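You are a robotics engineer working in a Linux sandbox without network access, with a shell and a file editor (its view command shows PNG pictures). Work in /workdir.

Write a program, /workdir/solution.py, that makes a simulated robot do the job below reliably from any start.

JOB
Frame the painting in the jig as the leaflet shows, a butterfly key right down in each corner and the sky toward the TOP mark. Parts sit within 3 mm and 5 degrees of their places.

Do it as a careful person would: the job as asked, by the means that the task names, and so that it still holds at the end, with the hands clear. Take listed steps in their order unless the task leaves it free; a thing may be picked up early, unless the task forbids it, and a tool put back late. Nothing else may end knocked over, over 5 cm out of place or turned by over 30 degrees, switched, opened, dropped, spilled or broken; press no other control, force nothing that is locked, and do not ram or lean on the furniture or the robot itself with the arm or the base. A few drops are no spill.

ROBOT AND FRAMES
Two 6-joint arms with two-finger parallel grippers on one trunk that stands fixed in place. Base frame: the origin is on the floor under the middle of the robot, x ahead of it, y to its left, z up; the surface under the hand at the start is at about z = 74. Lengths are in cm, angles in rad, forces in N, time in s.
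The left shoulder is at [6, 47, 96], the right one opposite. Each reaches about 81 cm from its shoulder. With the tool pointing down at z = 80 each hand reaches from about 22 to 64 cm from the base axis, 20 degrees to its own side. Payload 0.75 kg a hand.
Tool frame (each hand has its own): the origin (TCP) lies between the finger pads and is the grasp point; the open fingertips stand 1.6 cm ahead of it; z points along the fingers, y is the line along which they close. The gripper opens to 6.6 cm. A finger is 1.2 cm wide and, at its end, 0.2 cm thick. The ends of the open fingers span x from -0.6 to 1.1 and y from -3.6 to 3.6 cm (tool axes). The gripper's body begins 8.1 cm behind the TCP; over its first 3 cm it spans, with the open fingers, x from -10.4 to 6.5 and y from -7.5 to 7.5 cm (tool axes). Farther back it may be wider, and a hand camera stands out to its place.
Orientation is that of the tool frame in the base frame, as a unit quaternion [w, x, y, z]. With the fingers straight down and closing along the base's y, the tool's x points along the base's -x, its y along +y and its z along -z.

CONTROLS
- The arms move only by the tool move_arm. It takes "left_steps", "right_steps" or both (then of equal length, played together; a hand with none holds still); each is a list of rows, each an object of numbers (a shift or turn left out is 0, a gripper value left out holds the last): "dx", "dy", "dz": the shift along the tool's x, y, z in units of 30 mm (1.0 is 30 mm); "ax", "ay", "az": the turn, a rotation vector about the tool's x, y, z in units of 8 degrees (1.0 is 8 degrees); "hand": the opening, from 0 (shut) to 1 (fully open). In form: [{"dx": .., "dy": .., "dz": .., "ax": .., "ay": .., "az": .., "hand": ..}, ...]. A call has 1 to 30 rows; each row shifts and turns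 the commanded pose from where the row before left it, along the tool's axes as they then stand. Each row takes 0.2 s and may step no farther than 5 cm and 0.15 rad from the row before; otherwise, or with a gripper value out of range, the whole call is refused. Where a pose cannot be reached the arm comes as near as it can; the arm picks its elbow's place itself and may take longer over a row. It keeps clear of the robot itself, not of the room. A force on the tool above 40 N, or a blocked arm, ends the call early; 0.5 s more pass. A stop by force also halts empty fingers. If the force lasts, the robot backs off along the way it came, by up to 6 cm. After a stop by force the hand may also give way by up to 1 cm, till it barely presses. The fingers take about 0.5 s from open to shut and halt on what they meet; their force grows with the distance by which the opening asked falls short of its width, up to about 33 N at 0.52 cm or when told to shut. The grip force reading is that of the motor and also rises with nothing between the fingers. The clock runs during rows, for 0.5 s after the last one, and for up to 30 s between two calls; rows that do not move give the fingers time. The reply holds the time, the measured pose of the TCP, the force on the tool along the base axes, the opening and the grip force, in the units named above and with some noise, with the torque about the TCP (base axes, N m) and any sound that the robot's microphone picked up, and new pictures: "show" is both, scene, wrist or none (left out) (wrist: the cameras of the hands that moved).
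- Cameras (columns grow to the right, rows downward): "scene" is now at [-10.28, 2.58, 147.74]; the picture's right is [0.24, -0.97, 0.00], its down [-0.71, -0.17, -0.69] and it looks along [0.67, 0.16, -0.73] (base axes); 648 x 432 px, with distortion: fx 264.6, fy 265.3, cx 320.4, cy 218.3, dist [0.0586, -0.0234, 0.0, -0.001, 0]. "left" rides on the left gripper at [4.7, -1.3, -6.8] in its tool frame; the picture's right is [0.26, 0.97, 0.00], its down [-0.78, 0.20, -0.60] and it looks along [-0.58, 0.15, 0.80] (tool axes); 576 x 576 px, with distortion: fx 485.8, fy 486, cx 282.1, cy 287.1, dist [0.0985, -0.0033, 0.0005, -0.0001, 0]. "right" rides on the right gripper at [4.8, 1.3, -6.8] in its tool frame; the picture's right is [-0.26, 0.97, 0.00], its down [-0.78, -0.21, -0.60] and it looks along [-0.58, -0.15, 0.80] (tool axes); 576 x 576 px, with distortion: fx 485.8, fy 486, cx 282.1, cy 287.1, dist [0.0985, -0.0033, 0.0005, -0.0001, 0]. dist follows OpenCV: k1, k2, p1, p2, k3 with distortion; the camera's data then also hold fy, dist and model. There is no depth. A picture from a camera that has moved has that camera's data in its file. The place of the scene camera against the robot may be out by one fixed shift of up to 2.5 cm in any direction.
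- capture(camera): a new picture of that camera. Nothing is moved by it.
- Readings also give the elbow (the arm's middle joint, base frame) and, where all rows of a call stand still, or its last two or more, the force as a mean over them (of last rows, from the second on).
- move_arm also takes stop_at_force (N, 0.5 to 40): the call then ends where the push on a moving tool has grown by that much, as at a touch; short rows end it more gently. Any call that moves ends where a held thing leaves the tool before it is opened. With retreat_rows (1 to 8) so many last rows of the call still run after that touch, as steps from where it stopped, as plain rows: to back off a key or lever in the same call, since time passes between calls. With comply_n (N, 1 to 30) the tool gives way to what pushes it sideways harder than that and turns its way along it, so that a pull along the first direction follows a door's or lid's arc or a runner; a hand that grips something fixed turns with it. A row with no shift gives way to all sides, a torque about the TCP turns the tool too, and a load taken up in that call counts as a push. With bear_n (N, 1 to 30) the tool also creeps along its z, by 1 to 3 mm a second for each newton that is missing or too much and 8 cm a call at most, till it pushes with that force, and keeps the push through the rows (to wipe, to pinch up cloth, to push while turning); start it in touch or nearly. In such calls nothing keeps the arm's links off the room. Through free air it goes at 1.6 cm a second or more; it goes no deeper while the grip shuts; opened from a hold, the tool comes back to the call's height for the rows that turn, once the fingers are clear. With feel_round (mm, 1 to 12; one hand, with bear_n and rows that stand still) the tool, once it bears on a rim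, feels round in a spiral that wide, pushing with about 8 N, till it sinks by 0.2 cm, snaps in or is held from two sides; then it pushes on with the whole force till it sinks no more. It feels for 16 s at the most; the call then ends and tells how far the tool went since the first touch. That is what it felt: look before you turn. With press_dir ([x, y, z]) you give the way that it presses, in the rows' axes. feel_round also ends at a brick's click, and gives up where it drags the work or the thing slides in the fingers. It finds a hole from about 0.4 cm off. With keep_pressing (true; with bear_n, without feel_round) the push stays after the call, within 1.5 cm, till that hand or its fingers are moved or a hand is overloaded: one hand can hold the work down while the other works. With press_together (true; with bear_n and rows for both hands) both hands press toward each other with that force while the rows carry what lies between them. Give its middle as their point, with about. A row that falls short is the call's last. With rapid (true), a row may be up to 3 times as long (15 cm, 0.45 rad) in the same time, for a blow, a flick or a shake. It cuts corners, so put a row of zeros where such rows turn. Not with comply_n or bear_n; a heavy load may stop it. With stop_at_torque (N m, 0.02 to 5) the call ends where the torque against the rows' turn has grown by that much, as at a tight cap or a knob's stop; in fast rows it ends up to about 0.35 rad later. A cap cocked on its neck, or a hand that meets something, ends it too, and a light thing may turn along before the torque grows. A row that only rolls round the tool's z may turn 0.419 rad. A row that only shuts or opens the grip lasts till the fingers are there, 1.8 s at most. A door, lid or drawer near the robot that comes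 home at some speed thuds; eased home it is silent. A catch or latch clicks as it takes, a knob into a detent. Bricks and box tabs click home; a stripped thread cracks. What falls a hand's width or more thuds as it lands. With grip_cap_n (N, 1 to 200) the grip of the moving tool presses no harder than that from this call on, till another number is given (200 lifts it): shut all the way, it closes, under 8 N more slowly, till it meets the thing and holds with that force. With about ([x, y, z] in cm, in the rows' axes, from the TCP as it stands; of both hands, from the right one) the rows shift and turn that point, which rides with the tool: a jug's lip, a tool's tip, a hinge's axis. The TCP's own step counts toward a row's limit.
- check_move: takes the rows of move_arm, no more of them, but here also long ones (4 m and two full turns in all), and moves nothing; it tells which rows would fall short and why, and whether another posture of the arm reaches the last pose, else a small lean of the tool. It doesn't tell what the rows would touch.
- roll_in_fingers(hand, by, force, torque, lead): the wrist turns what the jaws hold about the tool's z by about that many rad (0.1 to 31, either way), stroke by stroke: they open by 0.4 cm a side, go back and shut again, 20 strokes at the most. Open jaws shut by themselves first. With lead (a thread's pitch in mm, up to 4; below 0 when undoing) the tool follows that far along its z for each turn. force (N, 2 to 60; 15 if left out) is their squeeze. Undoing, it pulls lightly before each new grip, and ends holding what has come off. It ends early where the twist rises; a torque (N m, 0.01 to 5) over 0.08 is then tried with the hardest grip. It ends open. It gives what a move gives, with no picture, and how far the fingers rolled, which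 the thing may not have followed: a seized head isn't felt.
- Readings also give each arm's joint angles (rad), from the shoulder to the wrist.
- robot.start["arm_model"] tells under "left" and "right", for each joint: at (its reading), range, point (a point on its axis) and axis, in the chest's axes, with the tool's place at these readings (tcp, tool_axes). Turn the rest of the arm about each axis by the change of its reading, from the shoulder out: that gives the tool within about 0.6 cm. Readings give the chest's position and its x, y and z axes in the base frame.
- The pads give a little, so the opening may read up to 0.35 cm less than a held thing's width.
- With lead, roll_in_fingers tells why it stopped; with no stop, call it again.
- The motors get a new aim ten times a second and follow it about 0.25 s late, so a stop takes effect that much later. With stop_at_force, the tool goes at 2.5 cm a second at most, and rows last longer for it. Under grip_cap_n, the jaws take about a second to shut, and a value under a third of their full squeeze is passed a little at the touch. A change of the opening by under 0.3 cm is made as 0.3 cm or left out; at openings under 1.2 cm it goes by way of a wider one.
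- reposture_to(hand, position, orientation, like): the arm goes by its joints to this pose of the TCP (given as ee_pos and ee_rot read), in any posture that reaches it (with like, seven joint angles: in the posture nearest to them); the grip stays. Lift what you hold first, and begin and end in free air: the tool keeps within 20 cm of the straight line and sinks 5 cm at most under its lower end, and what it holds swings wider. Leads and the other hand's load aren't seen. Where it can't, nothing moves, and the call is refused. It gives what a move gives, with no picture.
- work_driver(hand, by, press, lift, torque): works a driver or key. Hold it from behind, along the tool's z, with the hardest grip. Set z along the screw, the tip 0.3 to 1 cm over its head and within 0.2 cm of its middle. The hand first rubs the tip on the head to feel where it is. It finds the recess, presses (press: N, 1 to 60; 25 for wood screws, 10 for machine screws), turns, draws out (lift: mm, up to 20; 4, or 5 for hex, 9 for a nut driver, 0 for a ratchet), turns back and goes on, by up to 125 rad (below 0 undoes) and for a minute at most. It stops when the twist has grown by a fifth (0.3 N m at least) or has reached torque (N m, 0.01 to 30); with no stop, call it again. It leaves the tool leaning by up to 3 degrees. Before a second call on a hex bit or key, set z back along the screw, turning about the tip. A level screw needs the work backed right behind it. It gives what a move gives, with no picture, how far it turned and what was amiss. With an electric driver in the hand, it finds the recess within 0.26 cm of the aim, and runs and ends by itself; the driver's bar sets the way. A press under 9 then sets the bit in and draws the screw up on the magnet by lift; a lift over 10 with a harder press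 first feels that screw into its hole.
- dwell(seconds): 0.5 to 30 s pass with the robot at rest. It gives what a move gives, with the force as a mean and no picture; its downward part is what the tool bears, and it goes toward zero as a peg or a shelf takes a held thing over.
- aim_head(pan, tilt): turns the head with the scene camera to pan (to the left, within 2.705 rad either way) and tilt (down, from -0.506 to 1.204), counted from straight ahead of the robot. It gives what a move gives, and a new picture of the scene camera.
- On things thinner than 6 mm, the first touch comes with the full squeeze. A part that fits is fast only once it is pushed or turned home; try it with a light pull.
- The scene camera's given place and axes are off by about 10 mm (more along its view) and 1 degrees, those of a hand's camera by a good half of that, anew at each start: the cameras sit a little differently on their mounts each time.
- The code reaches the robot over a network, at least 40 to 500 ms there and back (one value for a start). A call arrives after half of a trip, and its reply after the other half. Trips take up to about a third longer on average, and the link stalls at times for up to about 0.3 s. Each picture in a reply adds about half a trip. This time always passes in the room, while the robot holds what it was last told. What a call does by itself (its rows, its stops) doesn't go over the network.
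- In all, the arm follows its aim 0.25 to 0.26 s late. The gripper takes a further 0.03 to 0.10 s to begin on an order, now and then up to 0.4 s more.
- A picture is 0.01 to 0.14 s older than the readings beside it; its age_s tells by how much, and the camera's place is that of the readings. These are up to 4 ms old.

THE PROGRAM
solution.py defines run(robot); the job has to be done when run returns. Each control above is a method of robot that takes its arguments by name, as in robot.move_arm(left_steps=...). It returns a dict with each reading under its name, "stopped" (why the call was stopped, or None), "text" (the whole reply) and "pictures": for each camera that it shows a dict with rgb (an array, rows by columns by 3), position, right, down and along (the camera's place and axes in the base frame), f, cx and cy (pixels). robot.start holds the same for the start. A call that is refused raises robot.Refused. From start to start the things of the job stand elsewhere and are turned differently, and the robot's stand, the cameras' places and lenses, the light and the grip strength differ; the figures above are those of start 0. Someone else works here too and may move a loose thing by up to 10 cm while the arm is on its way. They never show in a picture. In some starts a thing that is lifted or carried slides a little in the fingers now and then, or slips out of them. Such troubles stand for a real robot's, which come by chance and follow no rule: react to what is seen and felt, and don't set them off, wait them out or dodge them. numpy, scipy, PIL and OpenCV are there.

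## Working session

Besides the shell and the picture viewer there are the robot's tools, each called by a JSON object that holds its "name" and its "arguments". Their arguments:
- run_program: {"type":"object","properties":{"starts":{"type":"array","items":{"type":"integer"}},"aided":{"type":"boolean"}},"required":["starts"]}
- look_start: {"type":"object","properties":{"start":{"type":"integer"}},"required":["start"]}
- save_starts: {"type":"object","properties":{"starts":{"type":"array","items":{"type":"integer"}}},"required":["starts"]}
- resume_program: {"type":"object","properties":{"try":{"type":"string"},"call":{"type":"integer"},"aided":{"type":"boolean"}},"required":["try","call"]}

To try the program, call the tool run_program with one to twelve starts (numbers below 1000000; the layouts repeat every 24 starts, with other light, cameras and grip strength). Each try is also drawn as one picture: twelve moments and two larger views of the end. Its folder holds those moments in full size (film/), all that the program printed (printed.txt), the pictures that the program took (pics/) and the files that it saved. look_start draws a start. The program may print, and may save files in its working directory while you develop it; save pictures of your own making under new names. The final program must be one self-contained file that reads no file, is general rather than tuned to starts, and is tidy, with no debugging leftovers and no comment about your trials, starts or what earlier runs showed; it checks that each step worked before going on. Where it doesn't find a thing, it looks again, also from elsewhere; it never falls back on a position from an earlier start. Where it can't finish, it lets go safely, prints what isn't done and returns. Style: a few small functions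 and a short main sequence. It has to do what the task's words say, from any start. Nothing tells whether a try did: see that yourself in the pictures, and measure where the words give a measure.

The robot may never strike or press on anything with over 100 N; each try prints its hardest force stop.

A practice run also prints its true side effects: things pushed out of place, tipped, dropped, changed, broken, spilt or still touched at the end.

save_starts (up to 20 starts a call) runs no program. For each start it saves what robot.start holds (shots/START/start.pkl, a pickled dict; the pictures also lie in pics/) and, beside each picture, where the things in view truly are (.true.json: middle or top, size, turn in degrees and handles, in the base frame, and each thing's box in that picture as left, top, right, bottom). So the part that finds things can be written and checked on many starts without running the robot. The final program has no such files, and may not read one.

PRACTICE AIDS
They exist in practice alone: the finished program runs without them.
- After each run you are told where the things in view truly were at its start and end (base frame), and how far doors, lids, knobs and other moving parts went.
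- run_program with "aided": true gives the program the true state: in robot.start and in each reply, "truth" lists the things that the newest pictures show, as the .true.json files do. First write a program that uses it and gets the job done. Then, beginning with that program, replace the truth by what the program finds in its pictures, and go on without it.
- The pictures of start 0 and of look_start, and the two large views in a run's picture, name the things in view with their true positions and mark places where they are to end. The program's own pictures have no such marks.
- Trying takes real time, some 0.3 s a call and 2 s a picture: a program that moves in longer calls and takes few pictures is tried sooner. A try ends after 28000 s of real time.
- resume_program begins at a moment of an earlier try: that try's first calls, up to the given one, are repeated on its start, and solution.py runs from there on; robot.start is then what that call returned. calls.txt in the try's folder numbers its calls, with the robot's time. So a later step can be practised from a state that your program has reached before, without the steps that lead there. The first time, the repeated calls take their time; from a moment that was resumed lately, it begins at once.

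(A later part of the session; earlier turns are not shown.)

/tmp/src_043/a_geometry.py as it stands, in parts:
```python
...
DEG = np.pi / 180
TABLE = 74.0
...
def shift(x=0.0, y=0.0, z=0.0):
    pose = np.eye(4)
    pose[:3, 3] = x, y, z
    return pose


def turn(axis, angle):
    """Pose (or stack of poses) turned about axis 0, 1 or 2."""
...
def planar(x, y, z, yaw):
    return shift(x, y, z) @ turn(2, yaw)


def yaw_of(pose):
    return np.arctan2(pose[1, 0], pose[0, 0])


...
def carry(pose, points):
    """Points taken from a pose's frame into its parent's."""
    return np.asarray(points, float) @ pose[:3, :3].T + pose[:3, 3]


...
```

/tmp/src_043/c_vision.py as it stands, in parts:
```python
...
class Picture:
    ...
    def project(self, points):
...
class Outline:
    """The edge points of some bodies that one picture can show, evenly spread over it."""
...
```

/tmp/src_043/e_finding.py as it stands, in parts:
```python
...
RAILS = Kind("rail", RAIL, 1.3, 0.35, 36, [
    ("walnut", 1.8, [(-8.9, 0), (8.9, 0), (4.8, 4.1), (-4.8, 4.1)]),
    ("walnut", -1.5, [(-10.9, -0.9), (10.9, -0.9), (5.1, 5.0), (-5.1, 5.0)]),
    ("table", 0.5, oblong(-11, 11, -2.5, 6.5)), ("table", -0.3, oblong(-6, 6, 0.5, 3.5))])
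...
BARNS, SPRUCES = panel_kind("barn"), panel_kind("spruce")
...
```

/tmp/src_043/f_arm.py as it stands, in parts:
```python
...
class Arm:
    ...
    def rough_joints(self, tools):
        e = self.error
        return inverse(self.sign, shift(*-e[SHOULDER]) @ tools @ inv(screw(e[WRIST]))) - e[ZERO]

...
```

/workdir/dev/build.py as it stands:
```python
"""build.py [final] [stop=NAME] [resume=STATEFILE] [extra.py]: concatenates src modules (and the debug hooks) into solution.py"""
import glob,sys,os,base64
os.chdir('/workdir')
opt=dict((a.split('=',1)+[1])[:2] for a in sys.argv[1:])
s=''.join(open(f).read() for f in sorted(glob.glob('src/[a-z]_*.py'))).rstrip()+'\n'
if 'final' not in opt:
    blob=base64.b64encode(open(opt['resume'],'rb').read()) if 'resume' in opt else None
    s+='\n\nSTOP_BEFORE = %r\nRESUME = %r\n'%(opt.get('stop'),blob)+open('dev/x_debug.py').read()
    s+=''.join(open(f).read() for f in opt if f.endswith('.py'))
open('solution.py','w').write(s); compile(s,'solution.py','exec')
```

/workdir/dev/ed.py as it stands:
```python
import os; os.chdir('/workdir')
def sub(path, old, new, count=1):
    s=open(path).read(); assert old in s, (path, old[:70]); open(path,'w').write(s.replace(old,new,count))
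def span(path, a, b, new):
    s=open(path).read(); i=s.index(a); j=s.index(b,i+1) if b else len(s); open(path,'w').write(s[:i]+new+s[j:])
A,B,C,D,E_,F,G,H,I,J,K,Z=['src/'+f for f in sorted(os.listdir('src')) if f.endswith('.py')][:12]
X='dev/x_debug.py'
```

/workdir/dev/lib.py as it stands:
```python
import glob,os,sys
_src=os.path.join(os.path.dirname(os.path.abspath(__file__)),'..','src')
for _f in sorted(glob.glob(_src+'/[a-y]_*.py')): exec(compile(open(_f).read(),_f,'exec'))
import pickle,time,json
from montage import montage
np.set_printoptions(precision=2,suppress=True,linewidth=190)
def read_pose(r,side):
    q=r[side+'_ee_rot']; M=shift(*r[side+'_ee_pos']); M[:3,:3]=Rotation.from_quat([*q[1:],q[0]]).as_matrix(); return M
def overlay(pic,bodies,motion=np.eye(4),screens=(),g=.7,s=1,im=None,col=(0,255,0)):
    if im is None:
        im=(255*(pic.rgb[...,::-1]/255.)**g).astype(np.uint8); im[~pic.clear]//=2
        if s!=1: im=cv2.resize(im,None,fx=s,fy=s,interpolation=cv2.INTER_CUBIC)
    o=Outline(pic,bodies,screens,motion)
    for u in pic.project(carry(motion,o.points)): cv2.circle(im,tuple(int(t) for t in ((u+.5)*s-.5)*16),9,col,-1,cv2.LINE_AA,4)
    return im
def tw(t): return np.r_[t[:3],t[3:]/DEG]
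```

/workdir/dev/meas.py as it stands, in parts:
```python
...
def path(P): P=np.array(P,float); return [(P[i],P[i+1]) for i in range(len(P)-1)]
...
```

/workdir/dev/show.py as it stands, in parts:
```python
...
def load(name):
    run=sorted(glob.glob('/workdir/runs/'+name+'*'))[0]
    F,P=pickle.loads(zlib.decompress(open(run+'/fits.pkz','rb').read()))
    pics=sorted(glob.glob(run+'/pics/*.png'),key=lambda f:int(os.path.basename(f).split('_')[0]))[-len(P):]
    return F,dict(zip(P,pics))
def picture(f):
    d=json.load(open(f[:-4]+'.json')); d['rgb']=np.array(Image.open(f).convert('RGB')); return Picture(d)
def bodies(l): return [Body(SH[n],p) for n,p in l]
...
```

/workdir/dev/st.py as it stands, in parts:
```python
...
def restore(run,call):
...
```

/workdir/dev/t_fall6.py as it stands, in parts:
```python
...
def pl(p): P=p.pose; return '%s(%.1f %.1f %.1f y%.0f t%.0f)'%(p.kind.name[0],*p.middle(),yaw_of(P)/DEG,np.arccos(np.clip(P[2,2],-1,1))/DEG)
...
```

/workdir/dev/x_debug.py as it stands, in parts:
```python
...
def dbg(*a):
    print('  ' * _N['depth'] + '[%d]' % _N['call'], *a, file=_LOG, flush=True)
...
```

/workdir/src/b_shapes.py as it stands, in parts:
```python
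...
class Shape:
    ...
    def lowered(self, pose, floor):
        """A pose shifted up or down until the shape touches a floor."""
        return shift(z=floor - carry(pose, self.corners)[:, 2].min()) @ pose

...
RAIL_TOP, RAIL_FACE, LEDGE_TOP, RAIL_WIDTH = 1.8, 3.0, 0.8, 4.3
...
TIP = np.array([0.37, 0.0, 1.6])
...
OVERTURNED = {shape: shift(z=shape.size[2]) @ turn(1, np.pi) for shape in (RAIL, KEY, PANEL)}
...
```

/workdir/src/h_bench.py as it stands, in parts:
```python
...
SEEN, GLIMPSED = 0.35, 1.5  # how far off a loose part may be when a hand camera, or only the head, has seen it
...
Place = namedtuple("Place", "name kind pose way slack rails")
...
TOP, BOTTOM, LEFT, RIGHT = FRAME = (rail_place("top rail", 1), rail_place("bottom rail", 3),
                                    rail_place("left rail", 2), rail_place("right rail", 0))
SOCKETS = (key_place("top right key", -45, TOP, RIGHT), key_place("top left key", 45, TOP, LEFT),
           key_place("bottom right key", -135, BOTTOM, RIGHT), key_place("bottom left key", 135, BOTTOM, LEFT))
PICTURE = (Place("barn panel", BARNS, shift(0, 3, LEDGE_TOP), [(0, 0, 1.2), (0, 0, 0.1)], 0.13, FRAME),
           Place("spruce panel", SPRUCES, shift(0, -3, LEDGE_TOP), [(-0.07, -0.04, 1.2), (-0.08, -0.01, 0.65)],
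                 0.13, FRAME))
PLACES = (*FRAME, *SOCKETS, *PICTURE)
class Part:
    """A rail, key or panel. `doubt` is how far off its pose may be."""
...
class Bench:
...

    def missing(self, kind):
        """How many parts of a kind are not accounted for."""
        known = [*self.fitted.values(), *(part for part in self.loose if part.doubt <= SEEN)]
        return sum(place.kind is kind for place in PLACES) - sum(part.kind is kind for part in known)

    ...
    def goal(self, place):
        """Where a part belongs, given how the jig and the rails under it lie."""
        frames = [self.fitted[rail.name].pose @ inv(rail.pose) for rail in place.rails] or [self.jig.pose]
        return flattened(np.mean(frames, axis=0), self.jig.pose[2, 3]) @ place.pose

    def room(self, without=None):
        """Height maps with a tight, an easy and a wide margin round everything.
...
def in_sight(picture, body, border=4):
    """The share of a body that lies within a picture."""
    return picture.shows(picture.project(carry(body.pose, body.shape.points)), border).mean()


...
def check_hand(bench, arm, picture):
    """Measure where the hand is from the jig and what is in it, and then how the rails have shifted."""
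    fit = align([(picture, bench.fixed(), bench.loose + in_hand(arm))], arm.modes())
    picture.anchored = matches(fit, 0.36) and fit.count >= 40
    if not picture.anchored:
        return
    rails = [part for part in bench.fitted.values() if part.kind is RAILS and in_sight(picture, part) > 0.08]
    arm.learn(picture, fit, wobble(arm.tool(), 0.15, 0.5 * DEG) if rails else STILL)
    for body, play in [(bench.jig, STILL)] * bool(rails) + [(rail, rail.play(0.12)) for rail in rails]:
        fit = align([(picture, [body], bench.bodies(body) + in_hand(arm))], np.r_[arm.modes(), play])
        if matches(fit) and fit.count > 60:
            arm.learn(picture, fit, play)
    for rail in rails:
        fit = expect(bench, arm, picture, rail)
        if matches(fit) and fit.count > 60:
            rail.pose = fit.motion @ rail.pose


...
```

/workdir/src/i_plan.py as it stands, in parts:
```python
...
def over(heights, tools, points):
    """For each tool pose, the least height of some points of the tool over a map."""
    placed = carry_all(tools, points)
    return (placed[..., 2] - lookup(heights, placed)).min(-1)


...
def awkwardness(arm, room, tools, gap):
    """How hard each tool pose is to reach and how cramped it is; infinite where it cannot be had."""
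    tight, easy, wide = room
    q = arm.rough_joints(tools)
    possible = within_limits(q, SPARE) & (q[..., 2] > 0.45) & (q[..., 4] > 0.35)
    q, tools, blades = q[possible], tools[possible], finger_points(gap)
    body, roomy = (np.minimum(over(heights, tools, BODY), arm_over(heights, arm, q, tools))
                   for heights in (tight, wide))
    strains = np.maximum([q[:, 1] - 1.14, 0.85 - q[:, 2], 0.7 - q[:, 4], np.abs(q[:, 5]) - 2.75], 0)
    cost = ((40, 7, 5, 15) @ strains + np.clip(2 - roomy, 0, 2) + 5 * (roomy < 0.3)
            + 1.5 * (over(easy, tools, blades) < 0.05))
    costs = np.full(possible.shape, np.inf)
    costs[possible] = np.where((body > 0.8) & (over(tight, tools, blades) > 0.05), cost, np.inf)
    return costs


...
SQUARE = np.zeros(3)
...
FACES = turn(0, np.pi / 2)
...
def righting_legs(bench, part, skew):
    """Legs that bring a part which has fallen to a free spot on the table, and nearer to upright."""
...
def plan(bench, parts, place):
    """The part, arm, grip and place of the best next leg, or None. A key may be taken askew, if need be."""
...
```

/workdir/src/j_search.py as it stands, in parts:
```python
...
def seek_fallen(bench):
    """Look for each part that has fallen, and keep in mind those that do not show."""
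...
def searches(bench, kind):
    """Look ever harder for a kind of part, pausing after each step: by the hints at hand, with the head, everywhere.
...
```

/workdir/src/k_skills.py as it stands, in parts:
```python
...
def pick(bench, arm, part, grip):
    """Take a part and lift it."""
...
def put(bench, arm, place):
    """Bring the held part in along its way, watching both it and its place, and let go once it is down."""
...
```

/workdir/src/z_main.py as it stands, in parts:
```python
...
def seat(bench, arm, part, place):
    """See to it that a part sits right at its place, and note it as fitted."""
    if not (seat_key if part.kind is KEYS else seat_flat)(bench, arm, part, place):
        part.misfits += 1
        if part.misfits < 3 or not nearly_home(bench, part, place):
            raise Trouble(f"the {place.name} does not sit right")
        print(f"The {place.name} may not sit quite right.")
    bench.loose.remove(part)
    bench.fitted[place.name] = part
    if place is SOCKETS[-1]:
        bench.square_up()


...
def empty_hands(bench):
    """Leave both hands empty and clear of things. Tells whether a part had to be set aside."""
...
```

View /workdir/dev/m.png

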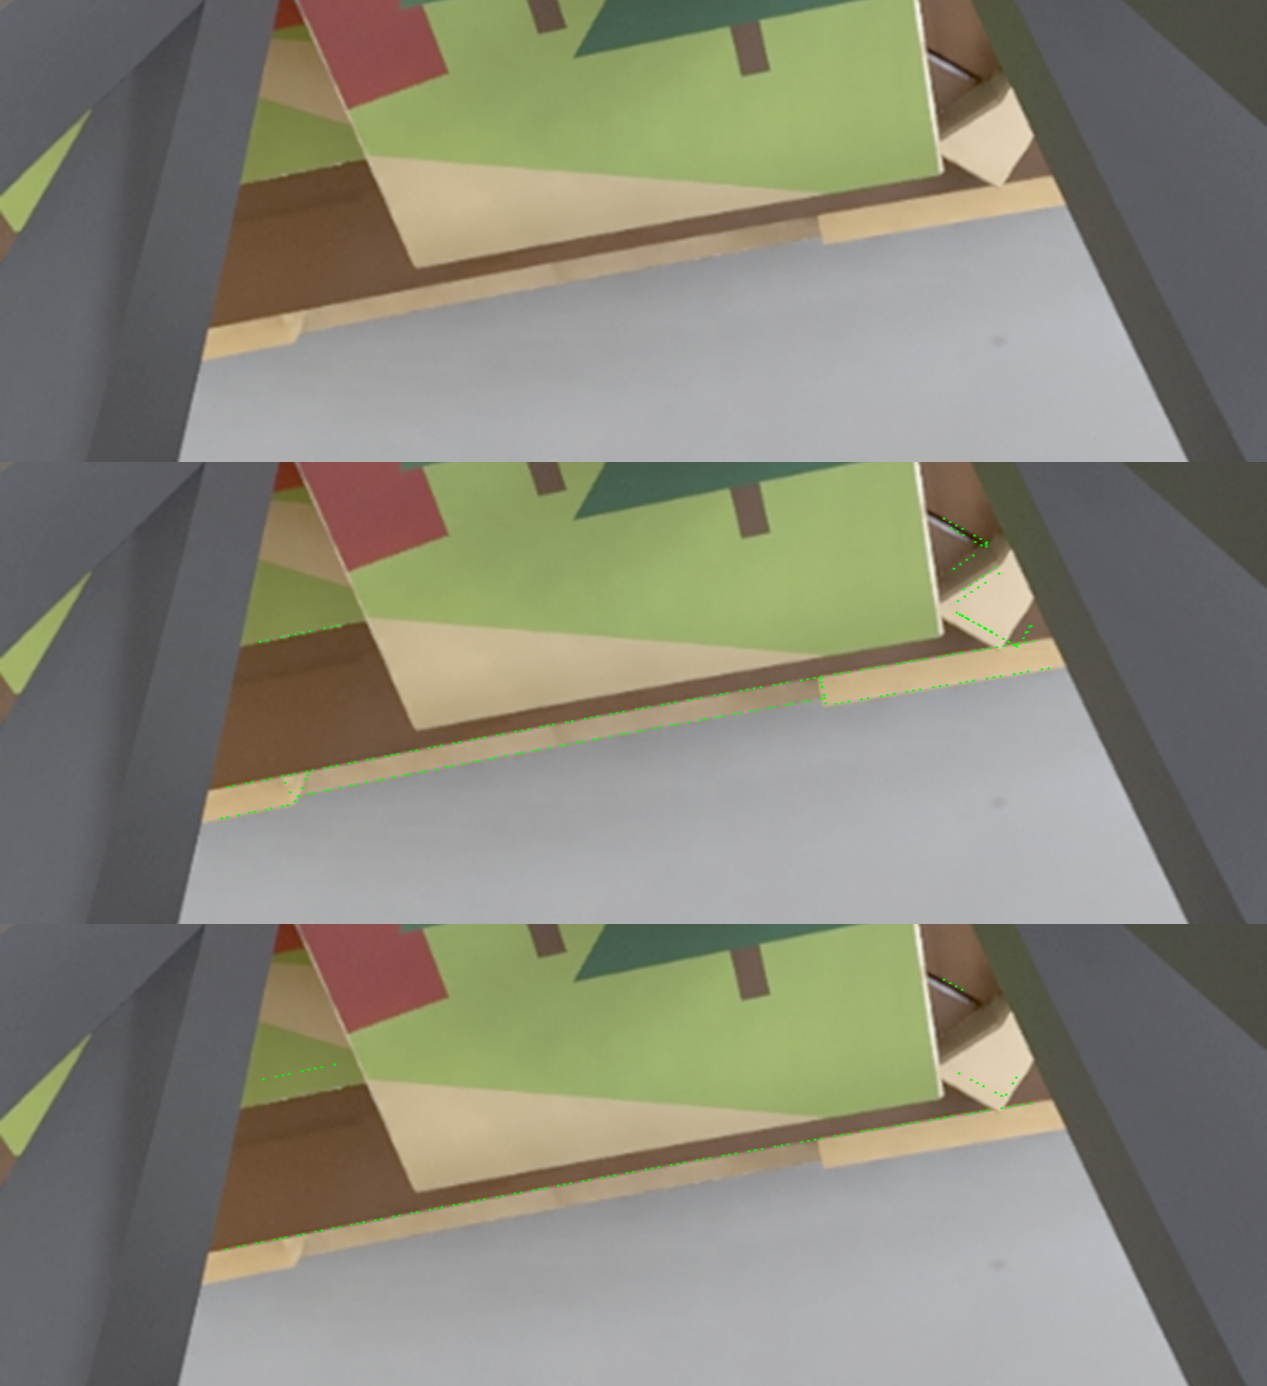

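```bash
cd /workdir/dev && cat > t_z2.py <<'EOF'
from show import *
run,c=sys.argv[1],int(sys.argv[2]); F,files=load(run); pic=picture(files[c]); fits=[f for f in F if f[0]==c]
for f in fits:
    pic.pose=f[1]; names=''.join(n for n,_ in f[3]); print(names,'cam',f[1][:3,3],f[1][:3,2],'s%.2f'%f[6][1])
    for n,p in f[3]:
        if n=='R': print('   ',p[:3,3],round(yaw_of(p)/DEG,1),'->',(f[6][0]@p)[:3,3],pic.project(carry(p,(0,0,1.8))),pic.project(carry(f[6][0]@p,(0,0,1.8))))
EOF
python3 t_z2.py 043_start169 497; python3 t_z2.py 043_start169 499 | tail -9; cat show.py | grep -n "def bodies"
```

```text
P cam [51.88 -6.37 89.36] [-0.46  0.14 -0.88] s0.87
JRRRRKKKKP cam [51.88 -6.37 89.36] [-0.46  0.14 -0.88] s0.75
    [59.15 -1.47 75.2 ] 90.0 -> [59.18 -1.51 75.13] [-162.45 -525.02] [-157.29 -526.48]
    [41.05 -1.73 75.2 ] -89.1 -> [41.08 -1.74 75.18] [233.66 413.74] [233.94 412.41]
    [49.98  7.47 75.2 ] -178.8 -> [50.03  7.44 75.19] [-208.28  224.7 ] [-208.36  222.47]
    [ 50.19 -10.63  75.2 ] 0.4 -> [ 50.2  -10.66  75.12] [505.22  44.94] [505.52  43.32]
J cam [51.87 -6.36 89.37] [-0.46  0.14 -0.88] s0.90
R cam [51.63 -6.29 89.5 ] [-0.47  0.14 -0.87] s0.84
    [41.05 -1.73 75.2 ] -89.1 -> [40.59 -1.54 75.31] [233.21 399.65] [231.27 412.86]
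R cam [51.63 -6.3  89.48] [-0.47  0.14 -0.87] s0.83
    [41.05 -1.73 75.2 ] -89.1 -> [40.52 -1.8  75.2 ] [232.91 400.03] [239.18 411.38]
    [59.15 -1.47 75.2 ] 90.0 -> [59.21 -1.48 75.17] [-224.08 -628.28] [-224.02 -633.77]
    [40.52 -1.8  75.2 ] -89.1 -> [40.58 -1.82 75.13] [236.57 450.73] [237.01 447.53]
    [49.98  7.47 75.2 ] -178.8 -> [50.03  7.45 75.14] [-264.87  233.23] [-263.26  230.01]
    [ 50.19 -10.63  75.2 ] 0.4 -> [ 50.26 -10.65  75.16] [535.02  36.17] [535.14  32.12]
J cam [51.57 -6.11 88.21] [-0.45  0.13 -0.88] s0.00
R cam [51.57 -6.11 88.21] [-0.45  0.13 -0.88] s0.86
    [40.52 -1.8  75.2 ] -89.1 -> [40.6  -1.69 75.17] [236.73 450.36] [233.02 448.24]
R cam [51.56 -6.12 88.22] [-0.45  0.13 -0.88] s0.86
    [40.52 -1.8  75.2 ] -89.1 -> [40.6 -1.8 75.2] [236.31 449.77] [235.75 447.75]
14:def bodies(l): return [Body(SH[n],p) for n,p in l]
```

```bash
cd /workdir/dev && cat > t_jig.py <<'EOF'
from show import *
rows=[]
for run in sorted(glob.glob('/workdir/runs/04[13]_start*')):
    name=os.path.basename(run); F,files=load(name); pics={}
    for i,f in enumerate(F):
        names=''.join(n for n,_ in f[3])
        if names=='J' and i and F[i-1][0]==f[0] and len(F[i-1][3])>1 and F[i-1][3][0][0]=='J' and f[6][1]>.42 and f[6][2]>60:
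            side=files[f[0]][-9:]
            if side not in pics: pics[side]=picture(files[f[0]])
            pic=pics[side]; pic.pose=f[1]; pic.clear=np.unpackbits(f[7]).reshape(576,576)>0
            o=Outline(pic,bodies(f[3]),bodies(f[4]),f[6][0])
            if not len(o.points): continue
            d=((pic.project(carry(f[6][0],o.points))-pic.project(o.points))*o.normals).sum(1); dist=norm(o.points-f[1][:3,3],axis=1)
            j=''.join(n for n,_ in F[i-1][3]); tip=f[1][:3,3]+f[1][:3,2]*10
            rows.append((name[4:],f[0],j,np.sqrt(np.mean((d*dist/486)**2)),np.sqrt(np.mean(d**2)),f[6][1],f[6][2],F[i-1][6][1],F[i-1][6][2],f[1][2,3]-75.2,norm(carry(f[6][0],tip)-tip)))
pickle.dump(rows,open('jigrows.pkl','wb'))
for ph,test in (('rails',lambda j:j.count('R')<4),('keys',lambda j:j.count('R')==4 and j.count('K')<4),('panels',lambda j:j.count('K')==4)):
    r=[x for x in rows if test(x[2])]; px=np.array([x[4] for x in r]); tip=np.array([x[10] for x in r])
    print(ph,len(r),'px pct',np.percentile(px,[50,80,90,95,98,99.5]).round(1),'tip',np.percentile(tip,[50,80,90,95,98,99.5]).round(2))
    for x in sorted(r,key=lambda x:-x[4])[:14]: print('    %s %d %s cm%.2f px%.1f s%.2f n%d joint s%.2f n%d h%.0f tip%.2f'%x)
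EOF
time python3 t_jig.py
```

```text
rails 234 px pct [0.7 1.3 1.8 2.4 3.4 4.1] tip [0.06 0.13 0.17 0.21 0.26 0.34]
    start168 187 JRR cm0.43 px10.7 s0.96 n73 joint s0.78 n171 h15 tip0.44
    start175 120 JRR cm0.13 px4.1 s0.66 n94 joint s0.61 n189 h13 tip0.17
    start173 175 JRRR cm0.11 px3.9 s0.46 n280 joint s0.56 n355 h13 tip0.24
    start164 269 JRRR cm0.14 px3.7 s0.82 n167 joint s0.53 n489 h17 tip0.12
    start164 155 JRRR cm0.15 px3.7 s0.71 n544 joint s0.62 n797 h17 tip0.26
    start177 130 JRRR cm0.21 px3.3 s0.72 n274 joint s0.68 n377 h25 tip0.14
    start177 188 JRRR cm0.14 px3.2 s0.84 n70 joint s0.75 n176 h15 tip0.16
    start175 117 JRR cm0.14 px3.2 s0.65 n71 joint s0.69 n170 h15 tip0.20
    start175 134 JRR cm0.11 px2.9 s0.64 n67 joint s0.61 n154 h15 tip0.14
    start168 268 JRRR cm0.08 px2.7 s0.63 n419 joint s0.58 n786 h14 tip0.33
    start165 149 JRRR cm0.10 px2.7 s0.53 n494 joint s0.57 n553 h15 tip0.06
    start165 257 JR cm0.10 px2.6 s0.59 n591 joint s0.59 n706 h17 tip0.11
    start164 311 JRR cm0.14 px2.3 s0.52 n457 joint s0.54 n942 h28 tip0.15
    start164 158 JRRR cm0.08 px2.3 s0.68 n430 joint s0.62 n523 h14 tip0.16
keys 951 px pct [0.9 1.6 2.  2.4 3.3 5.6] tip [0.07 0.14 0.19 0.24 0.29 0.37]
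    start168 359 JRRRRK cm0.31 px10.2 s0.49 n170 joint s0.69 n474 h5 tip0.26
    start157 260 JRRRRK cm0.25 px9.0 s0.65 n392 joint s0.55 n544 h13 tip0.24
    start155 230 JRRRR cm0.18 px7.0 s0.44 n270 joint s0.57 n623 h10 tip0.16
    start168 337 JRRRRK cm0.16 px5.8 s0.67 n118 joint s0.53 n224 h13 tip0.20
    start168 383 JRRRRK cm0.12 px5.8 s0.59 n148 joint s0.48 n408 h7 tip0.11
    start163 209 JRRRR cm0.11 px5.5 s0.58 n301 joint s0.47 n586 h8 tip0.10
    start156 326 JRRRRKKK cm0.19 px5.4 s0.83 n97 joint s0.80 n364 h11 tip0.24
    start168 442 JRRKRR cm0.17 px4.7 s0.54 n176 joint s0.50 n208 h7 tip0.14
    start168 371 JRRRRK cm0.12 px4.5 s0.76 n433 joint s0.62 n629 h6 tip0.10
    start168 411 JRRRRK cm0.16 px4.3 s0.54 n263 joint s0.59 n455 h7 tip0.15
    start174 417 JRRRRKKK cm0.14 px4.2 s0.84 n99 joint s0.62 n689 h12 tip0.12
    start170 196 JRRRR cm0.15 px4.1 s0.57 n243 joint s0.46 n714 h12 tip0.21
    start161 231 JRRRRK cm0.13 px4.0 s0.67 n394 joint s0.67 n461 h12 tip0.12
    start179 257 JRRRRK cm0.12 px3.9 s0.54 n99 joint s0.60 n203 h14 tip0.10
panels 463 px pct [ 0.7  1.3  1.9  2.9  8.6 25. ] tip [0.05 0.08 0.12 0.18 0.31 0.52]
    start178 978 JRRRRKKKK cm0.98 px28.5 s0.90 n64 joint s0.47 n133 h13 tip0.61
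    start179 841 JRRRRKKKK cm0.92 px25.7 s0.96 n68 joint s0.53 n260 h14 tip0.52
    start179 901 JRRRRKKKK cm0.94 px25.5 s0.89 n106 joint s0.55 n407 h14 tip0.52
    start178 715 JRRRRKKKK cm0.84 px24.1 s0.86 n74 joint s0.41 n235 h13 tip0.59
    start179 906 JRRRRKKKK cm0.72 px19.1 s0.77 n103 joint s0.51 n479 h15 tip0.41
    start178 1046 JRRRRKKKK cm0.60 px15.8 s0.60 n78 joint s0.60 n472 h12 tip0.52
    start179 909 JRRRRKKKK cm0.54 px14.4 s0.79 n81 joint s0.51 n390 h14 tip0.31
    start164 781 JRRRRKKKKP cm0.40 px9.6 s0.93 n85 joint s0.73 n406 h15 tip0.33
    start179 912 JRRRRKKKK cm0.37 px8.9 s0.62 n263 joint s0.41 n871 h17 tip0.28
    start159 455 JRRRRKKKKP cm0.36 px8.9 s0.64 n107 joint s0.75 n364 h14 tip0.23
    start171 520 JRRRRKKKKP cm0.31 px7.8 s0.70 n104 joint s0.74 n351 h13 tip0.17
    start178 1051 JRRRRKKKK cm0.30 px7.1 s0.72 n93 joint s0.63 n304 h14 tip0.26
    start155 525 JRRRRKKKKP cm0.23 px5.9 s0.65 n112 joint s0.62 n369 h13 tip0.15
    start178 1049 JRRRRKKKK cm0.23 px5.8 s0.56 n80 joint s0.43 n440 h11 tip0.18
real	0m14.189s
user	0m13.855s
sys	0m0.500s
```

```bash
cd /workdir && cat > /tmp/e4.py <<'EOF'
import sys; sys.path.insert(0,'/workdir/dev')
from ed import *
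sub(H,'''    """Measure where the hand is from the jig and what is in it, and then how the rails have shifted."""''',
'''    """Measure where the hand is from the jig and what is in it, and how the rails have shifted while they can."""''')
sub(H,'''    rails = [part for part in bench.fitted.values() if part.kind is RAILS and in_sight(picture, part) > 0.08]
''','''    rails = [part for part in bench.fitted.values()
             if part.kind is RAILS and not bench.rigid() and in_sight(picture, part) > 0.08]
''')
sub(H,'''    def missing(self, kind):''','''    def rigid(self):
        """Whether the frame is keyed all round."""
        return all(place.name in self.fitted for place in SOCKETS)

    def missing(self, kind):''')
sub(Z,"    if place is SOCKETS[-1]:\n","    if bench.rigid():\n")
sub(H,'''           Place("spruce panel", SPRUCES, shift(0, -3, LEDGE_TOP), [(-0.07, -0.04, 1.2), (-0.08, -0.01, 0.65)],
                 0.13, FRAME))''','''           Place("spruce panel", SPRUCES, shift(0, -3, LEDGE_TOP), [(0, -0.04, 1.2), (0, -0.01, 0.65)], 0.13, FRAME))''')
EOF
python3 /tmp/e4.py; cd dev; cat > t_right.py <<'EOF'
from t_fall6 import *
def show_leg(b,leg,t):
    if not leg: print('   no leg %.0fs'%(time.time()-t)); return
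    part,arm,grip,stop=leg; T=part.pose@grip.tool; P=b.goal(stop); U=P@grip.tool
    print('   %s w%.1f tip%s pick tilt %.0f q%s -> %s tilt %.0f at %s tool tilt %.0f q%s %.0fs'%(arm.side,grip.width,carry(grip.tool,TIP),np.arccos(-T[2,2])/DEG,arm.rough_joints(T),stop.name,np.arccos(P[2,2])/DEG,P[:3,3],np.arccos(-U[2,2])/DEG,arm.rough_joints(U),time.time()-t),flush=True)
rng=np.random.default_rng(int(sys.argv[1]))
for run,c0,kind,place in (('043_start179',487,BARNS,PICTURE[0]),('035_start134',199,RAILS,BOTTOM)):
    for n in range(4):
        b=restore(run,c0); b.fallen=[]; b.loose=[p for p in b.loose if p.kind is not kind]
        side=[OVERTURNED[kind.shape],OVERTURNED[kind.shape],OVERTURNED[kind.shape],FACES][n]
        while True:
            pose=kind.shape.lowered(planar(rng.uniform(32,58),rng.uniform(-35,35),0,rng.uniform(0,6.3))@side,TABLE); p=Part(kind,pose,SEEN)
            if over(b.room()[1],pose,kind.shape.points)>-.1: break
        b.loose.append(p); t=time.time(); print(pl(p)); show_leg(b,plan(b,[p],place),t)
EOF
export OMP_NUM_THREADS=1 OPENBLAS_NUM_THREADS=1; (python3 t_right.py 1 > /tmp/f0.txt 2>&1 &); python3 t_right.py 2; sleep 10; cat /tmp/f0.txt
```

```text
b(34.4 7.0 75.0 y83 t180)
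   left w5.8 tip[-3.8  0.   1. ] pick tilt 15 q[ 1.04  1.    0.95 -0.07  1.4  -0.62] -> table tilt 65 at [41.   16.   79.39] tool tilt 100 q[ 0.23  1.12  1.38  1.54  1.89 -2.53] 12s
b(36.9 -31.1 75.0 y-81 t180)
   right w5.8 tip[3.8 0.  1. ] pick tilt 30 q[0.06 0.48 2.16 0.77 0.75 0.76] -> table tilt 56 at [ 41.   -26.    78.93] tool tilt 94 q[-0.    0.95  1.73  1.31  1.77 -2.71] 5s
b(48.5 32.7 75.0 y67 t180)
   left w5.8 tip[-3.8  0.   1. ] pick tilt 30 q[ 0.62  0.72  1.61 -0.52  1.03 -0.99] -> table tilt 56 at [47.   30.   78.93] tool tilt 94 q[ 0.86  1.06  1.44 -1.24  1.85  2.49] 7s
b(44.3 27.2 76.9 y-80 t90)
   left w2.0 tip[ 0. -2.  1.] pick tilt 0 q[0.44 0.59 1.76 0.07 0.8  2.18] -> table tilt 52 at [45.  26.  76.3] tool tilt 38 q[ 0.71  0.62  1.9  -1.02  0.72  0.55] 10s
r(39.9 27.6 74.9 y-10 t180)
   left w4.3 tip[3.8  2.15 0.9 ] pick tilt 25 q[0.44 0.93 1.16 0.1  1.5  0.22] -> table tilt 56 at [45.  24.  81.5] tool tilt 99 q[ 1.01  1.09  1.33 -1.52  1.85  2.4 ] 9s
r(44.8 25.8 74.9 y42 t180)
   left w4.3 tip[3.8  2.15 0.9 ] pick tilt 25 q[0.26 0.88 1.26 0.37 1.29 0.82] -> table tilt 56 at [49.  24.  81.5] tool tilt 99 q[ 0.94  0.92  1.81 -1.99  1.59  2.74] 10s
r(36.8 -32.5 74.9 y121 t180)
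   right w4.3 tip[3.8  2.15 0.9 ] pick tilt 25 q[ 0.71  0.48  2.09 -0.52  0.78 -0.88] -> table tilt 56 at [ 61.  -28.   81.5] tool tilt 99 q[ 0.65  1.12  1.24 -1.65  1.62  2.36] 5s
r(57.9 -31.1 76.2 y75 t90)
   right w0.8 tip[0.   3.55 0.4 ] pick tilt 0 q[0.23 0.9  1.03 0.11 1.23 2.07] -> table tilt 52 at [ 63. -30.  74.] tool tilt 38 q[0.01 0.87 1.28 0.94 0.8  0.  ] 4s
b(45.3 31.5 75.0 y-128 t180)
   left w5.8 tip[3.8 0.  1. ] pick tilt 30 q[ 0.7   0.61  1.87 -0.65  0.85 -1.  ] -> table tilt 56 at [41.   32.   78.93] tool tilt 94 q[ 0.94  0.97  1.7  -1.13  1.84  2.67] 7s
b(32.7 17.7 75.0 y14 t180)
   left w5.8 tip[3.8 0.  1. ] pick tilt 30 q[0.53 0.78 1.49 0.46 1.27 0.57] -> table tilt 56 at [41.   24.   78.93] tool tilt 94 q[ 1.04  1.09  1.35 -1.11  1.97  2.47] 7s
b(40.6 20.2 75.0 y-71 t180)
   left w5.8 tip[3.8 0.  1. ] pick tilt 20 q[ 0.74  0.91  1.17 -0.07  1.39 -0.45] -> table tilt 65 at [41.   26.   79.39] tool tilt 95 q[ 1.    1.04  1.47 -1.13  1.94  2.52] 8s
b(36.3 -16.7 76.9 y-89 t90)
   right w2.0 tip[ 0. -2.  1.] pick tilt 0 q[ 0.8   0.6   1.74 -0.03  0.81 -0.82] -> table tilt 52 at [ 39.  -24.   76.3] tool tilt 38 q[ 0.45  0.83  1.46  0.38  1.42 -1.08] 11s
r(37.8 21.5 74.9 y67 t180)
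   left w4.3 tip[-3.8   2.15  0.9 ] pick tilt 25 q[ 0.93  0.76  1.51 -0.42  1.16 -0.83] -> table tilt 56 at [41.  24.  81.5] tool tilt 99 q[ 1.06  1.08  1.36 -1.26  2.06  2.46] 14s
r(54.0 24.2 74.9 y-10 t180)
   left w4.3 tip[-3.8   2.15  0.9 ] pick tilt 15 q[ 0.5   0.68  1.61 -0.16  0.63 -2.7 ] -> table tilt 65 at [51.  24.  82.2] tool tilt 100 q[ 0.91  1.05  1.39 -1.6   1.8   2.42] 8s
r(48.6 23.1 74.9 y-78 t180)
   left w4.3 tip[3.8  2.15 0.9 ] pick tilt 10 q[ 0.62  1.    0.94 -0.13  1.35 -0.72] -> table tilt 65 at [49.  24.  82.2] tool tilt 105 q[ 0.93  1.05  1.5  -1.82  1.74  2.54] 7s
r(57.1 -23.6 76.2 y174 t90)
   right w0.8 tip[0.   3.55 0.4 ] pick tilt 15 q[ 0.4   0.8   1.26 -0.06  0.88 -2.53] -> table tilt 56 at [39.  22.  81.5] tool tilt 78 q[ 1.25  1.11  1.07 -1.91  0.71  1.67] 4s
```

```bash
cd /workdir && cat > /tmp/e5.py <<'EOF'
import sys; sys.path.insert(0,'/workdir/dev')
from ed import *
sub(I,'''    strains = np.maximum([q[:, 1] - 1.14, 0.85 - q[:, 2], 0.7 - q[:, 4], np.abs(q[:, 5]) - 2.75], 0)
    cost = ((40, 7, 5, 15) @ strains + np.clip(2 - roomy, 0, 2) + 5 * (roomy < 0.3)''',
'''    strains = [q[:, 1] - 1.14, 0.85 - q[:, 2], 0.7 - q[:, 4], np.abs(q[:, 5]) - 2.75, tools[:, 2, 2] + 0.3]
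    cost = ((40, 7, 5, 15, 25) @ np.maximum(strains, 0) + np.clip(2 - roomy, 0, 2) + 5 * (roomy < 0.3)''')
EOF
python3 /tmp/e5.py; cat > dev/x_flip.py <<'EOF'
# ---- practice only: turn a rail and a panel over before the job, to try out the righting
_gb = get_bearings
def get_bearings(bench):
    global rightings
    _gb(bench); keep = rightings
    for kind in (RAILS, (BARNS, SPRUCES)[int(abs(sum(bench.robot.start['left_ee_pos'])) * 100) % 2]):
        rightings = lambda part: [(angle / 9, turn(1, sense * (180 - angle) * DEG)) for angle in (56, 65, 73) for sense in (1, -1)]
        try:
            parts = next(p for p in searches(bench, kind) if p)
            cost, part, arm, grip, stop = min(itertools.chain(*(righting_legs(bench, p, SQUARE) for p in parts[:2])), key=lambda l: l[0])
            rightings = keep
            dbg('FLIP', kind.name, cost); pick(bench, arm, part, grip); put(bench, arm, stop); seek_fallen(bench)
        except (Trouble, ValueError) as e:
            dbg('FLIP failed', e); rightings = keep; empty_hands(bench)
EOF
cd dev; python3 t_right.py 2 | cut -c1-170; cd ..; python3 dev/build.py dev/x_flip.py
```

```text
b(34.4 7.0 75.0 y83 t180)
   left w5.8 tip[3.8 0.  1. ] pick tilt 45 q[ 0.57  0.64  1.99  1.55  0.7  -2.42] -> table tilt 65 at [41.   16.   79.39] tool tilt 70 q[0.25 0.62 2.03 1.72 1.14 0.49] 12
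b(36.9 -31.1 75.0 y-81 t180)
   right w5.8 tip[-3.8  0.   1. ] pick tilt 35 q[ 0.86  0.69  1.75 -0.54  1.18 -0.6 ] -> table tilt 73 at [ 39.   -28.    79.69] tool tilt 72 q[ 0.11  0.85  1.49  0.82  1
b(48.5 32.7 75.0 y67 t180)
   left w5.8 tip[-3.8  0.   1. ] pick tilt 35 q[ 0.64  0.75  1.6  -0.61  1.09  2.22] -> table tilt 73 at [47.   32.   79.69] tool tilt 72 q[ 0.73  0.53  2.31 -1.93  1.12 
b(44.3 27.2 76.9 y-80 t90)
   left w2.0 tip[ 0. -2.  1.] pick tilt 0 q[0.44 0.59 1.76 0.07 0.8  2.18] -> table tilt 52 at [45.  26.  76.3] tool tilt 38 q[ 0.71  0.62  1.9  -1.02  0.72  0.55] 12s
r(39.9 27.6 74.9 y-10 t180)
   left w4.3 tip[3.8  2.15 0.9 ] pick tilt 35 q[0.42 1.09 0.89 0.14 1.77 0.22] -> table tilt 73 at [39.   28.   82.65] tool tilt 72 q[ 0.98  0.75  1.56 -1.05  1.69  2.4 ]
r(44.8 25.8 74.9 y42 t180)
   left w4.3 tip[-3.8   2.15  0.9 ] pick tilt 35 q[ 0.86  0.7   1.72 -0.82  0.93 -0.99] -> table tilt 73 at [45.   28.   82.65] tool tilt 72 q[ 0.87  0.88  1.29 -0.96  1.
r(36.8 -32.5 74.9 y121 t180)
   right w4.3 tip[3.8  2.15 0.9 ] pick tilt 35 q[ 0.79  0.54  2.06 -0.68  0.91  2.45] -> table tilt 73 at [ 63.   -28.    82.65] tool tilt 72 q[ 0.54  0.77  1.53 -1.53  1
r(57.9 -31.1 76.2 y75 t90)
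   right w0.8 tip[0.   3.55 0.4 ] pick tilt 0 q[0.23 0.9  1.03 0.11 1.23 2.07] -> table tilt 52 at [ 63. -30.  74.] tool tilt 38 q[0.01 0.87 1.28 0.94 0.8  0.  ] 7s
```

{"name": "run_program", "arguments": {"starts": [168,170,173,175]}}

```text
start 168: the program ran to its end; ended at 1799 s after 720 calls; force stops 0; side effects: none; picture: runs/045_start168/film.png
truly, at the start (base frame, cm): walnut rail middle [42.6, 14.7, 74.9], turned 0.0 degrees; butterfly key middle [67.1, -17.8, 74.8], turned -158.0 degrees; walnut rail middle [45.8, 22.2, 74.9], turned 8.0 degrees; butterfly key middle [67.2, -22.9, 74.8], turned -89.0 degrees; walnut rail middle [43.6, 33.9, 74.9], turned 155.0 degrees; butterfly key middle [62.4, -32.1, 74.8], turned -107.0 degrees; walnut rail middle [62.1, 29.5, 74.9], turned -85.0 degrees; butterfly key middle [51.7, -38.0, 74.8], turned -20.0 degrees; barn panel middle [43.3, -30.9, 75.0], turned -162.0 degrees; spruce panel middle [49.5, -17.6, 75.0], turned -101.0 degrees; floor slat middle [45.7, 44.3, 74.7], turned -1.0 degrees; floor slat middle [45.7, 50.9, 74.7], turned 1.0 degrees; carrier end middle [61.0, 50.5, 81.5], turned -180.0 degrees; floor slat middle [45.7, 57.5, 74.7], turned 0.0 degrees; soccer ball middle [81.6, 41.2, 84.2], turned -104.0 degrees
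truly, at the end (base frame, cm): walnut rail middle [55.3, 4.9, 76.1], turned 180.0 degrees; butterfly key middle [47.8, 5.6, 76.6], turned -135.0 degrees; walnut rail middle [62.2, -2.1, 76.1], turned 90.0 degrees; butterfly key middle [47.8, -9.6, 76.6], turned -46.0 degrees; walnut rail middle [48.4, -2.0, 76.1], turned -90.0 degrees; butterfly key middle [62.8, -9.6, 76.6], turned -135.0 degrees; walnut rail middle [55.3, -9.0, 76.1], turned 0.0 degrees; butterfly key middle [62.9, 5.5, 76.6], turned -45.0 degrees; barn panel middle [55.3, 0.9, 77.0], turned -90.0 degrees; spruce panel middle [55.3, -5.1, 77.0], turned -91.0 degrees; floor slat middle [45.7, 50.9, 74.7], turned 1.0 degrees; floor slat middle [45.7, 44.3, 74.7], turned -1.0 degrees; floor slat middle [45.7, 57.5, 74.7], turned 0.0 degrees; bit holder middle [41.7, 65.5, 74.8], turned 0.0 degrees; handle key middle [43.1, 74.2, 77.3], turned 0.0 degrees; carrier end middle [61.0, 50.5, 81.5], turned -180.0 degrees
At the top right key: the key slipped out
At the top right key: the key is not where it was
At the bottom left key: the key sits so that the hand has no room to put it down
At the bottom left key: the key does not go in

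start 170: the program ran to its end; ended at 1252 s after 584 calls; force stops 0; side effects: none; picture: runs/045_start170/film.png
truly, at the start (base frame, cm): walnut rail middle [34.4, 13.8, 74.9], turned 10.0 degrees; butterfly key middle [48.4, -22.1, 74.8], turned -46.0 degrees; walnut rail middle [40.2, 22.4, 74.9], turned -5.0 degrees; butterfly key middle [52.6, -17.3, 74.8], turned 32.0 degrees; walnut rail middle [39.9, 33.9, 74.9], turned -10.0 degrees; butterfly key middle [59.7, -29.1, 74.8], turned -69.0 degrees; walnut rail middle [59.2, 23.3, 74.9], turned 100.0 degrees; butterfly key middle [53.6, -39.0, 74.8], turned 116.0 degrees; barn panel middle [46.3, -30.6, 75.0], turned 95.0 degrees; spruce panel middle [33.0, -1.3, 75.0], turned -5.0 degrees; floor slat middle [40.7, 44.3, 74.7], turned -1.0 degrees; carrier end middle [56.0, 50.5, 81.5], turned -180.0 degrees; floor slat middle [40.7, 50.9, 74.7], turned 1.0 degrees; floor slat middle [40.7, 57.5, 74.7], turned 0.0 degrees; soccer ball middle [83.0, 36.5, 84.2], turned -86.0 degrees
truly, at the end (base frame, cm): walnut rail middle [43.2, -1.9, 76.1], turned -90.0 degrees; butterfly key middle [57.8, -9.6, 76.6], turned -134.0 degrees; walnut rail middle [50.2, -8.9, 76.1], turned 0.0 degrees; butterfly key middle [57.8, 5.6, 76.6], turned 136.0 degrees; walnut rail middle [57.2, -1.9, 76.1], turned 90.0 degrees; butterfly key middle [42.6, 5.7, 76.6], turned 45.0 degrees; walnut rail middle [50.2, 5.0, 76.1], turned 180.0 degrees; butterfly key middle [42.6, -9.5, 76.6], turned 134.0 degrees; barn panel middle [50.2, 1.1, 77.0], turned -90.0 degrees; spruce panel middle [50.2, -4.9, 77.0], turned -91.0 degrees; floor slat middle [40.7, 50.9, 74.7], turned 1.0 degrees;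 floor slat middle [40.7, 44.3, 74.7], turned -1.0 degrees; floor slat middle [40.7, 57.5, 74.7], turned 0.0 degrees; bit holder middle [36.7, 65.5, 74.8], turned 0.0 degrees; handle key middle [38.1, 74.2, 77.3], turned 0.0 degrees; carrier end middle [56.0, 50.5, 81.5], turned -180.0 degrees
At the top rail: the rail is not where it was
At the top left key: the key slipped out

start 173: the program ran to its end; ended at 1133 s after 546 calls; force stops 0; side effects: none; picture: runs/045_start173/film.png
truly, at the start (base frame, cm): walnut rail middle [35.1, 14.7, 74.9], turned -5.0 degrees; butterfly key middle [50.4, -19.1, 74.8], turned 33.0 degrees; walnut rail middle [39.3, 22.0, 74.9], turned -179.0 degrees; butterfly key middle [53.4, -27.8, 74.8], turned -8.0 degrees; walnut rail middle [39.2, 34.7, 74.9], turned 154.0 degrees; butterfly key middle [52.9, -38.0, 74.8], turned 24.0 degrees; walnut rail middle [55.9, 23.6, 74.9], turned 98.0 degrees; butterfly key middle [57.6, -41.0, 74.8], turned -19.0 degrees; barn panel middle [41.9, -33.7, 75.0], turned 177.0 degrees; spruce panel middle [37.4, -19.7, 75.0], turned 103.0 degrees; floor slat middle [35.7, 44.3, 74.7], turned -1.0 degrees; floor slat middle [35.7, 50.9, 74.7], turned 1.0 degrees; carrier end middle [51.0, 50.5, 81.5], turned -180.0 degrees; frame leaflet middle [71.6, -11.5, 87.3], turned -89.0 degrees
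truly, at the end (base frame, cm): walnut rail middle [45.2, 5.0, 76.1], turned -180.0 degrees; butterfly key middle [52.7, -9.5, 76.6], turned 45.0 degrees; walnut rail middle [52.2, -1.9, 76.1], turned 90.0 degrees; butterfly key middle [37.6, 5.6, 76.6], turned 44.0 degrees; walnut rail middle [38.2, -2.0, 76.1], turned -90.0 degrees; walnut rail middle [45.1, -9.0, 76.1], turned 0.0 degrees; butterfly key middle [37.5, -9.6, 76.6], turned 132.0 degrees; barn panel middle [45.2, 1.0, 77.0], turned -90.0 degrees; spruce panel middle [45.2, -5.0, 77.0], turned -90.0 degrees; floor slat middle [35.7, 50.9, 74.7], turned 1.0 degrees; floor slat middle [35.7, 44.3, 74.7], turned -1.0 degrees; floor slat middle [35.7, 57.5, 74.7], turned 0.0 degrees; bit holder middle [31.7, 65.5, 74.8], turned 0.0 degrees; carrier end middle [51.0, 50.5, 81.5], turned -180.0 degrees; handle key middle [33.1, 74.2, 77.3], turned 0.0 degrees; slotted stand middle [30.7, 80.6, 74.9], turned -90.0 degrees
truly, parts that move: third grey pliers jaw turns from 0 (shut) to 28 (open) degrees: 27.3 at the start, 27.3 to 27.3 on the way, 27.3 at the end

start 175: the program ran to its end; ended at 1624 s after 670 calls; force stops 0; side effects: none; picture: runs/045_start175/film.png
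truly, at the start (base frame, cm): walnut rail middle [32.7, 9.9, 74.9], turned -5.0 degrees; butterfly key middle [52.1, -21.3, 74.8], turned -116.0 degrees; walnut rail middle [34.2, 18.1, 74.9], turned -4.0 degrees; butterfly key middle [46.9, -34.8, 74.8], turned -160.0 degrees; walnut rail middle [37.5, 30.1, 74.9], turned -3.0 degrees; butterfly key middle [51.6, -37.6, 74.8], turned -91.0 degrees; walnut rail middle [51.4, 20.6, 74.9], turned 89.0 degrees; butterfly key middle [45.7, -40.5, 74.8], turned -23.0 degrees; barn panel middle [28.9, -30.4, 75.0], turned 7.0 degrees; spruce panel middle [42.2, -26.6, 75.0], turned 104.0 degrees; floor slat middle [35.7, 39.3, 74.7], turned -1.0 degrees; carrier end middle [51.0, 45.5, 81.5], turned -180.0 degrees; floor slat middle [35.7, 45.9, 74.7], turned 1.0 degrees; soccer ball middle [65.1, 40.4, 84.2], turned -107.0 degrees; frame leaflet middle [71.6, -17.6, 87.3], turned -88.0 degrees; floor slat middle [35.7, 52.5, 74.7], turned 0.0 degrees
truly, at the end (base frame, cm): walnut rail middle [45.2, -13.9, 76.1], turned 0.0 degrees; butterfly key middle [37.6, -14.5, 76.6], turned 134.0 degrees; walnut rail middle [52.1, -6.9, 76.1], turned 90.0 degrees; butterfly key middle [52.8, -14.5, 76.6], turned -134.0 degrees; walnut rail middle [45.2, 0.0, 76.1], turned 180.0 degrees; butterfly key middle [37.6, 0.7, 76.6], turned 44.0 degrees; walnut rail middle [38.3, -6.9, 76.1], turned -90.0 degrees; butterfly key middle [52.7, 0.7, 76.6], turned 135.0 degrees; barn panel middle [45.2, -3.8, 77.0], turned -90.0 degrees; spruce panel middle [45.2, -9.9, 77.0], turned -90.0 degrees; floor slat middle [35.7, 52.5, 74.7], turned 0.0 degrees; floor slat middle [35.7, 45.9, 74.7], turned 1.0 degrees; bit holder middle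 [31.7, 60.5, 74.8], turned 0.0 degrees; floor slat middle [35.7, 39.3, 74.7], turned -1.0 degrees; handle key middle [33.1, 69.2, 77.3], turned 0.0 degrees; carrier end middle [51.0, 45.5, 81.5], turned -180.0 degrees
At the right rail: the rail cannot be handed on
```

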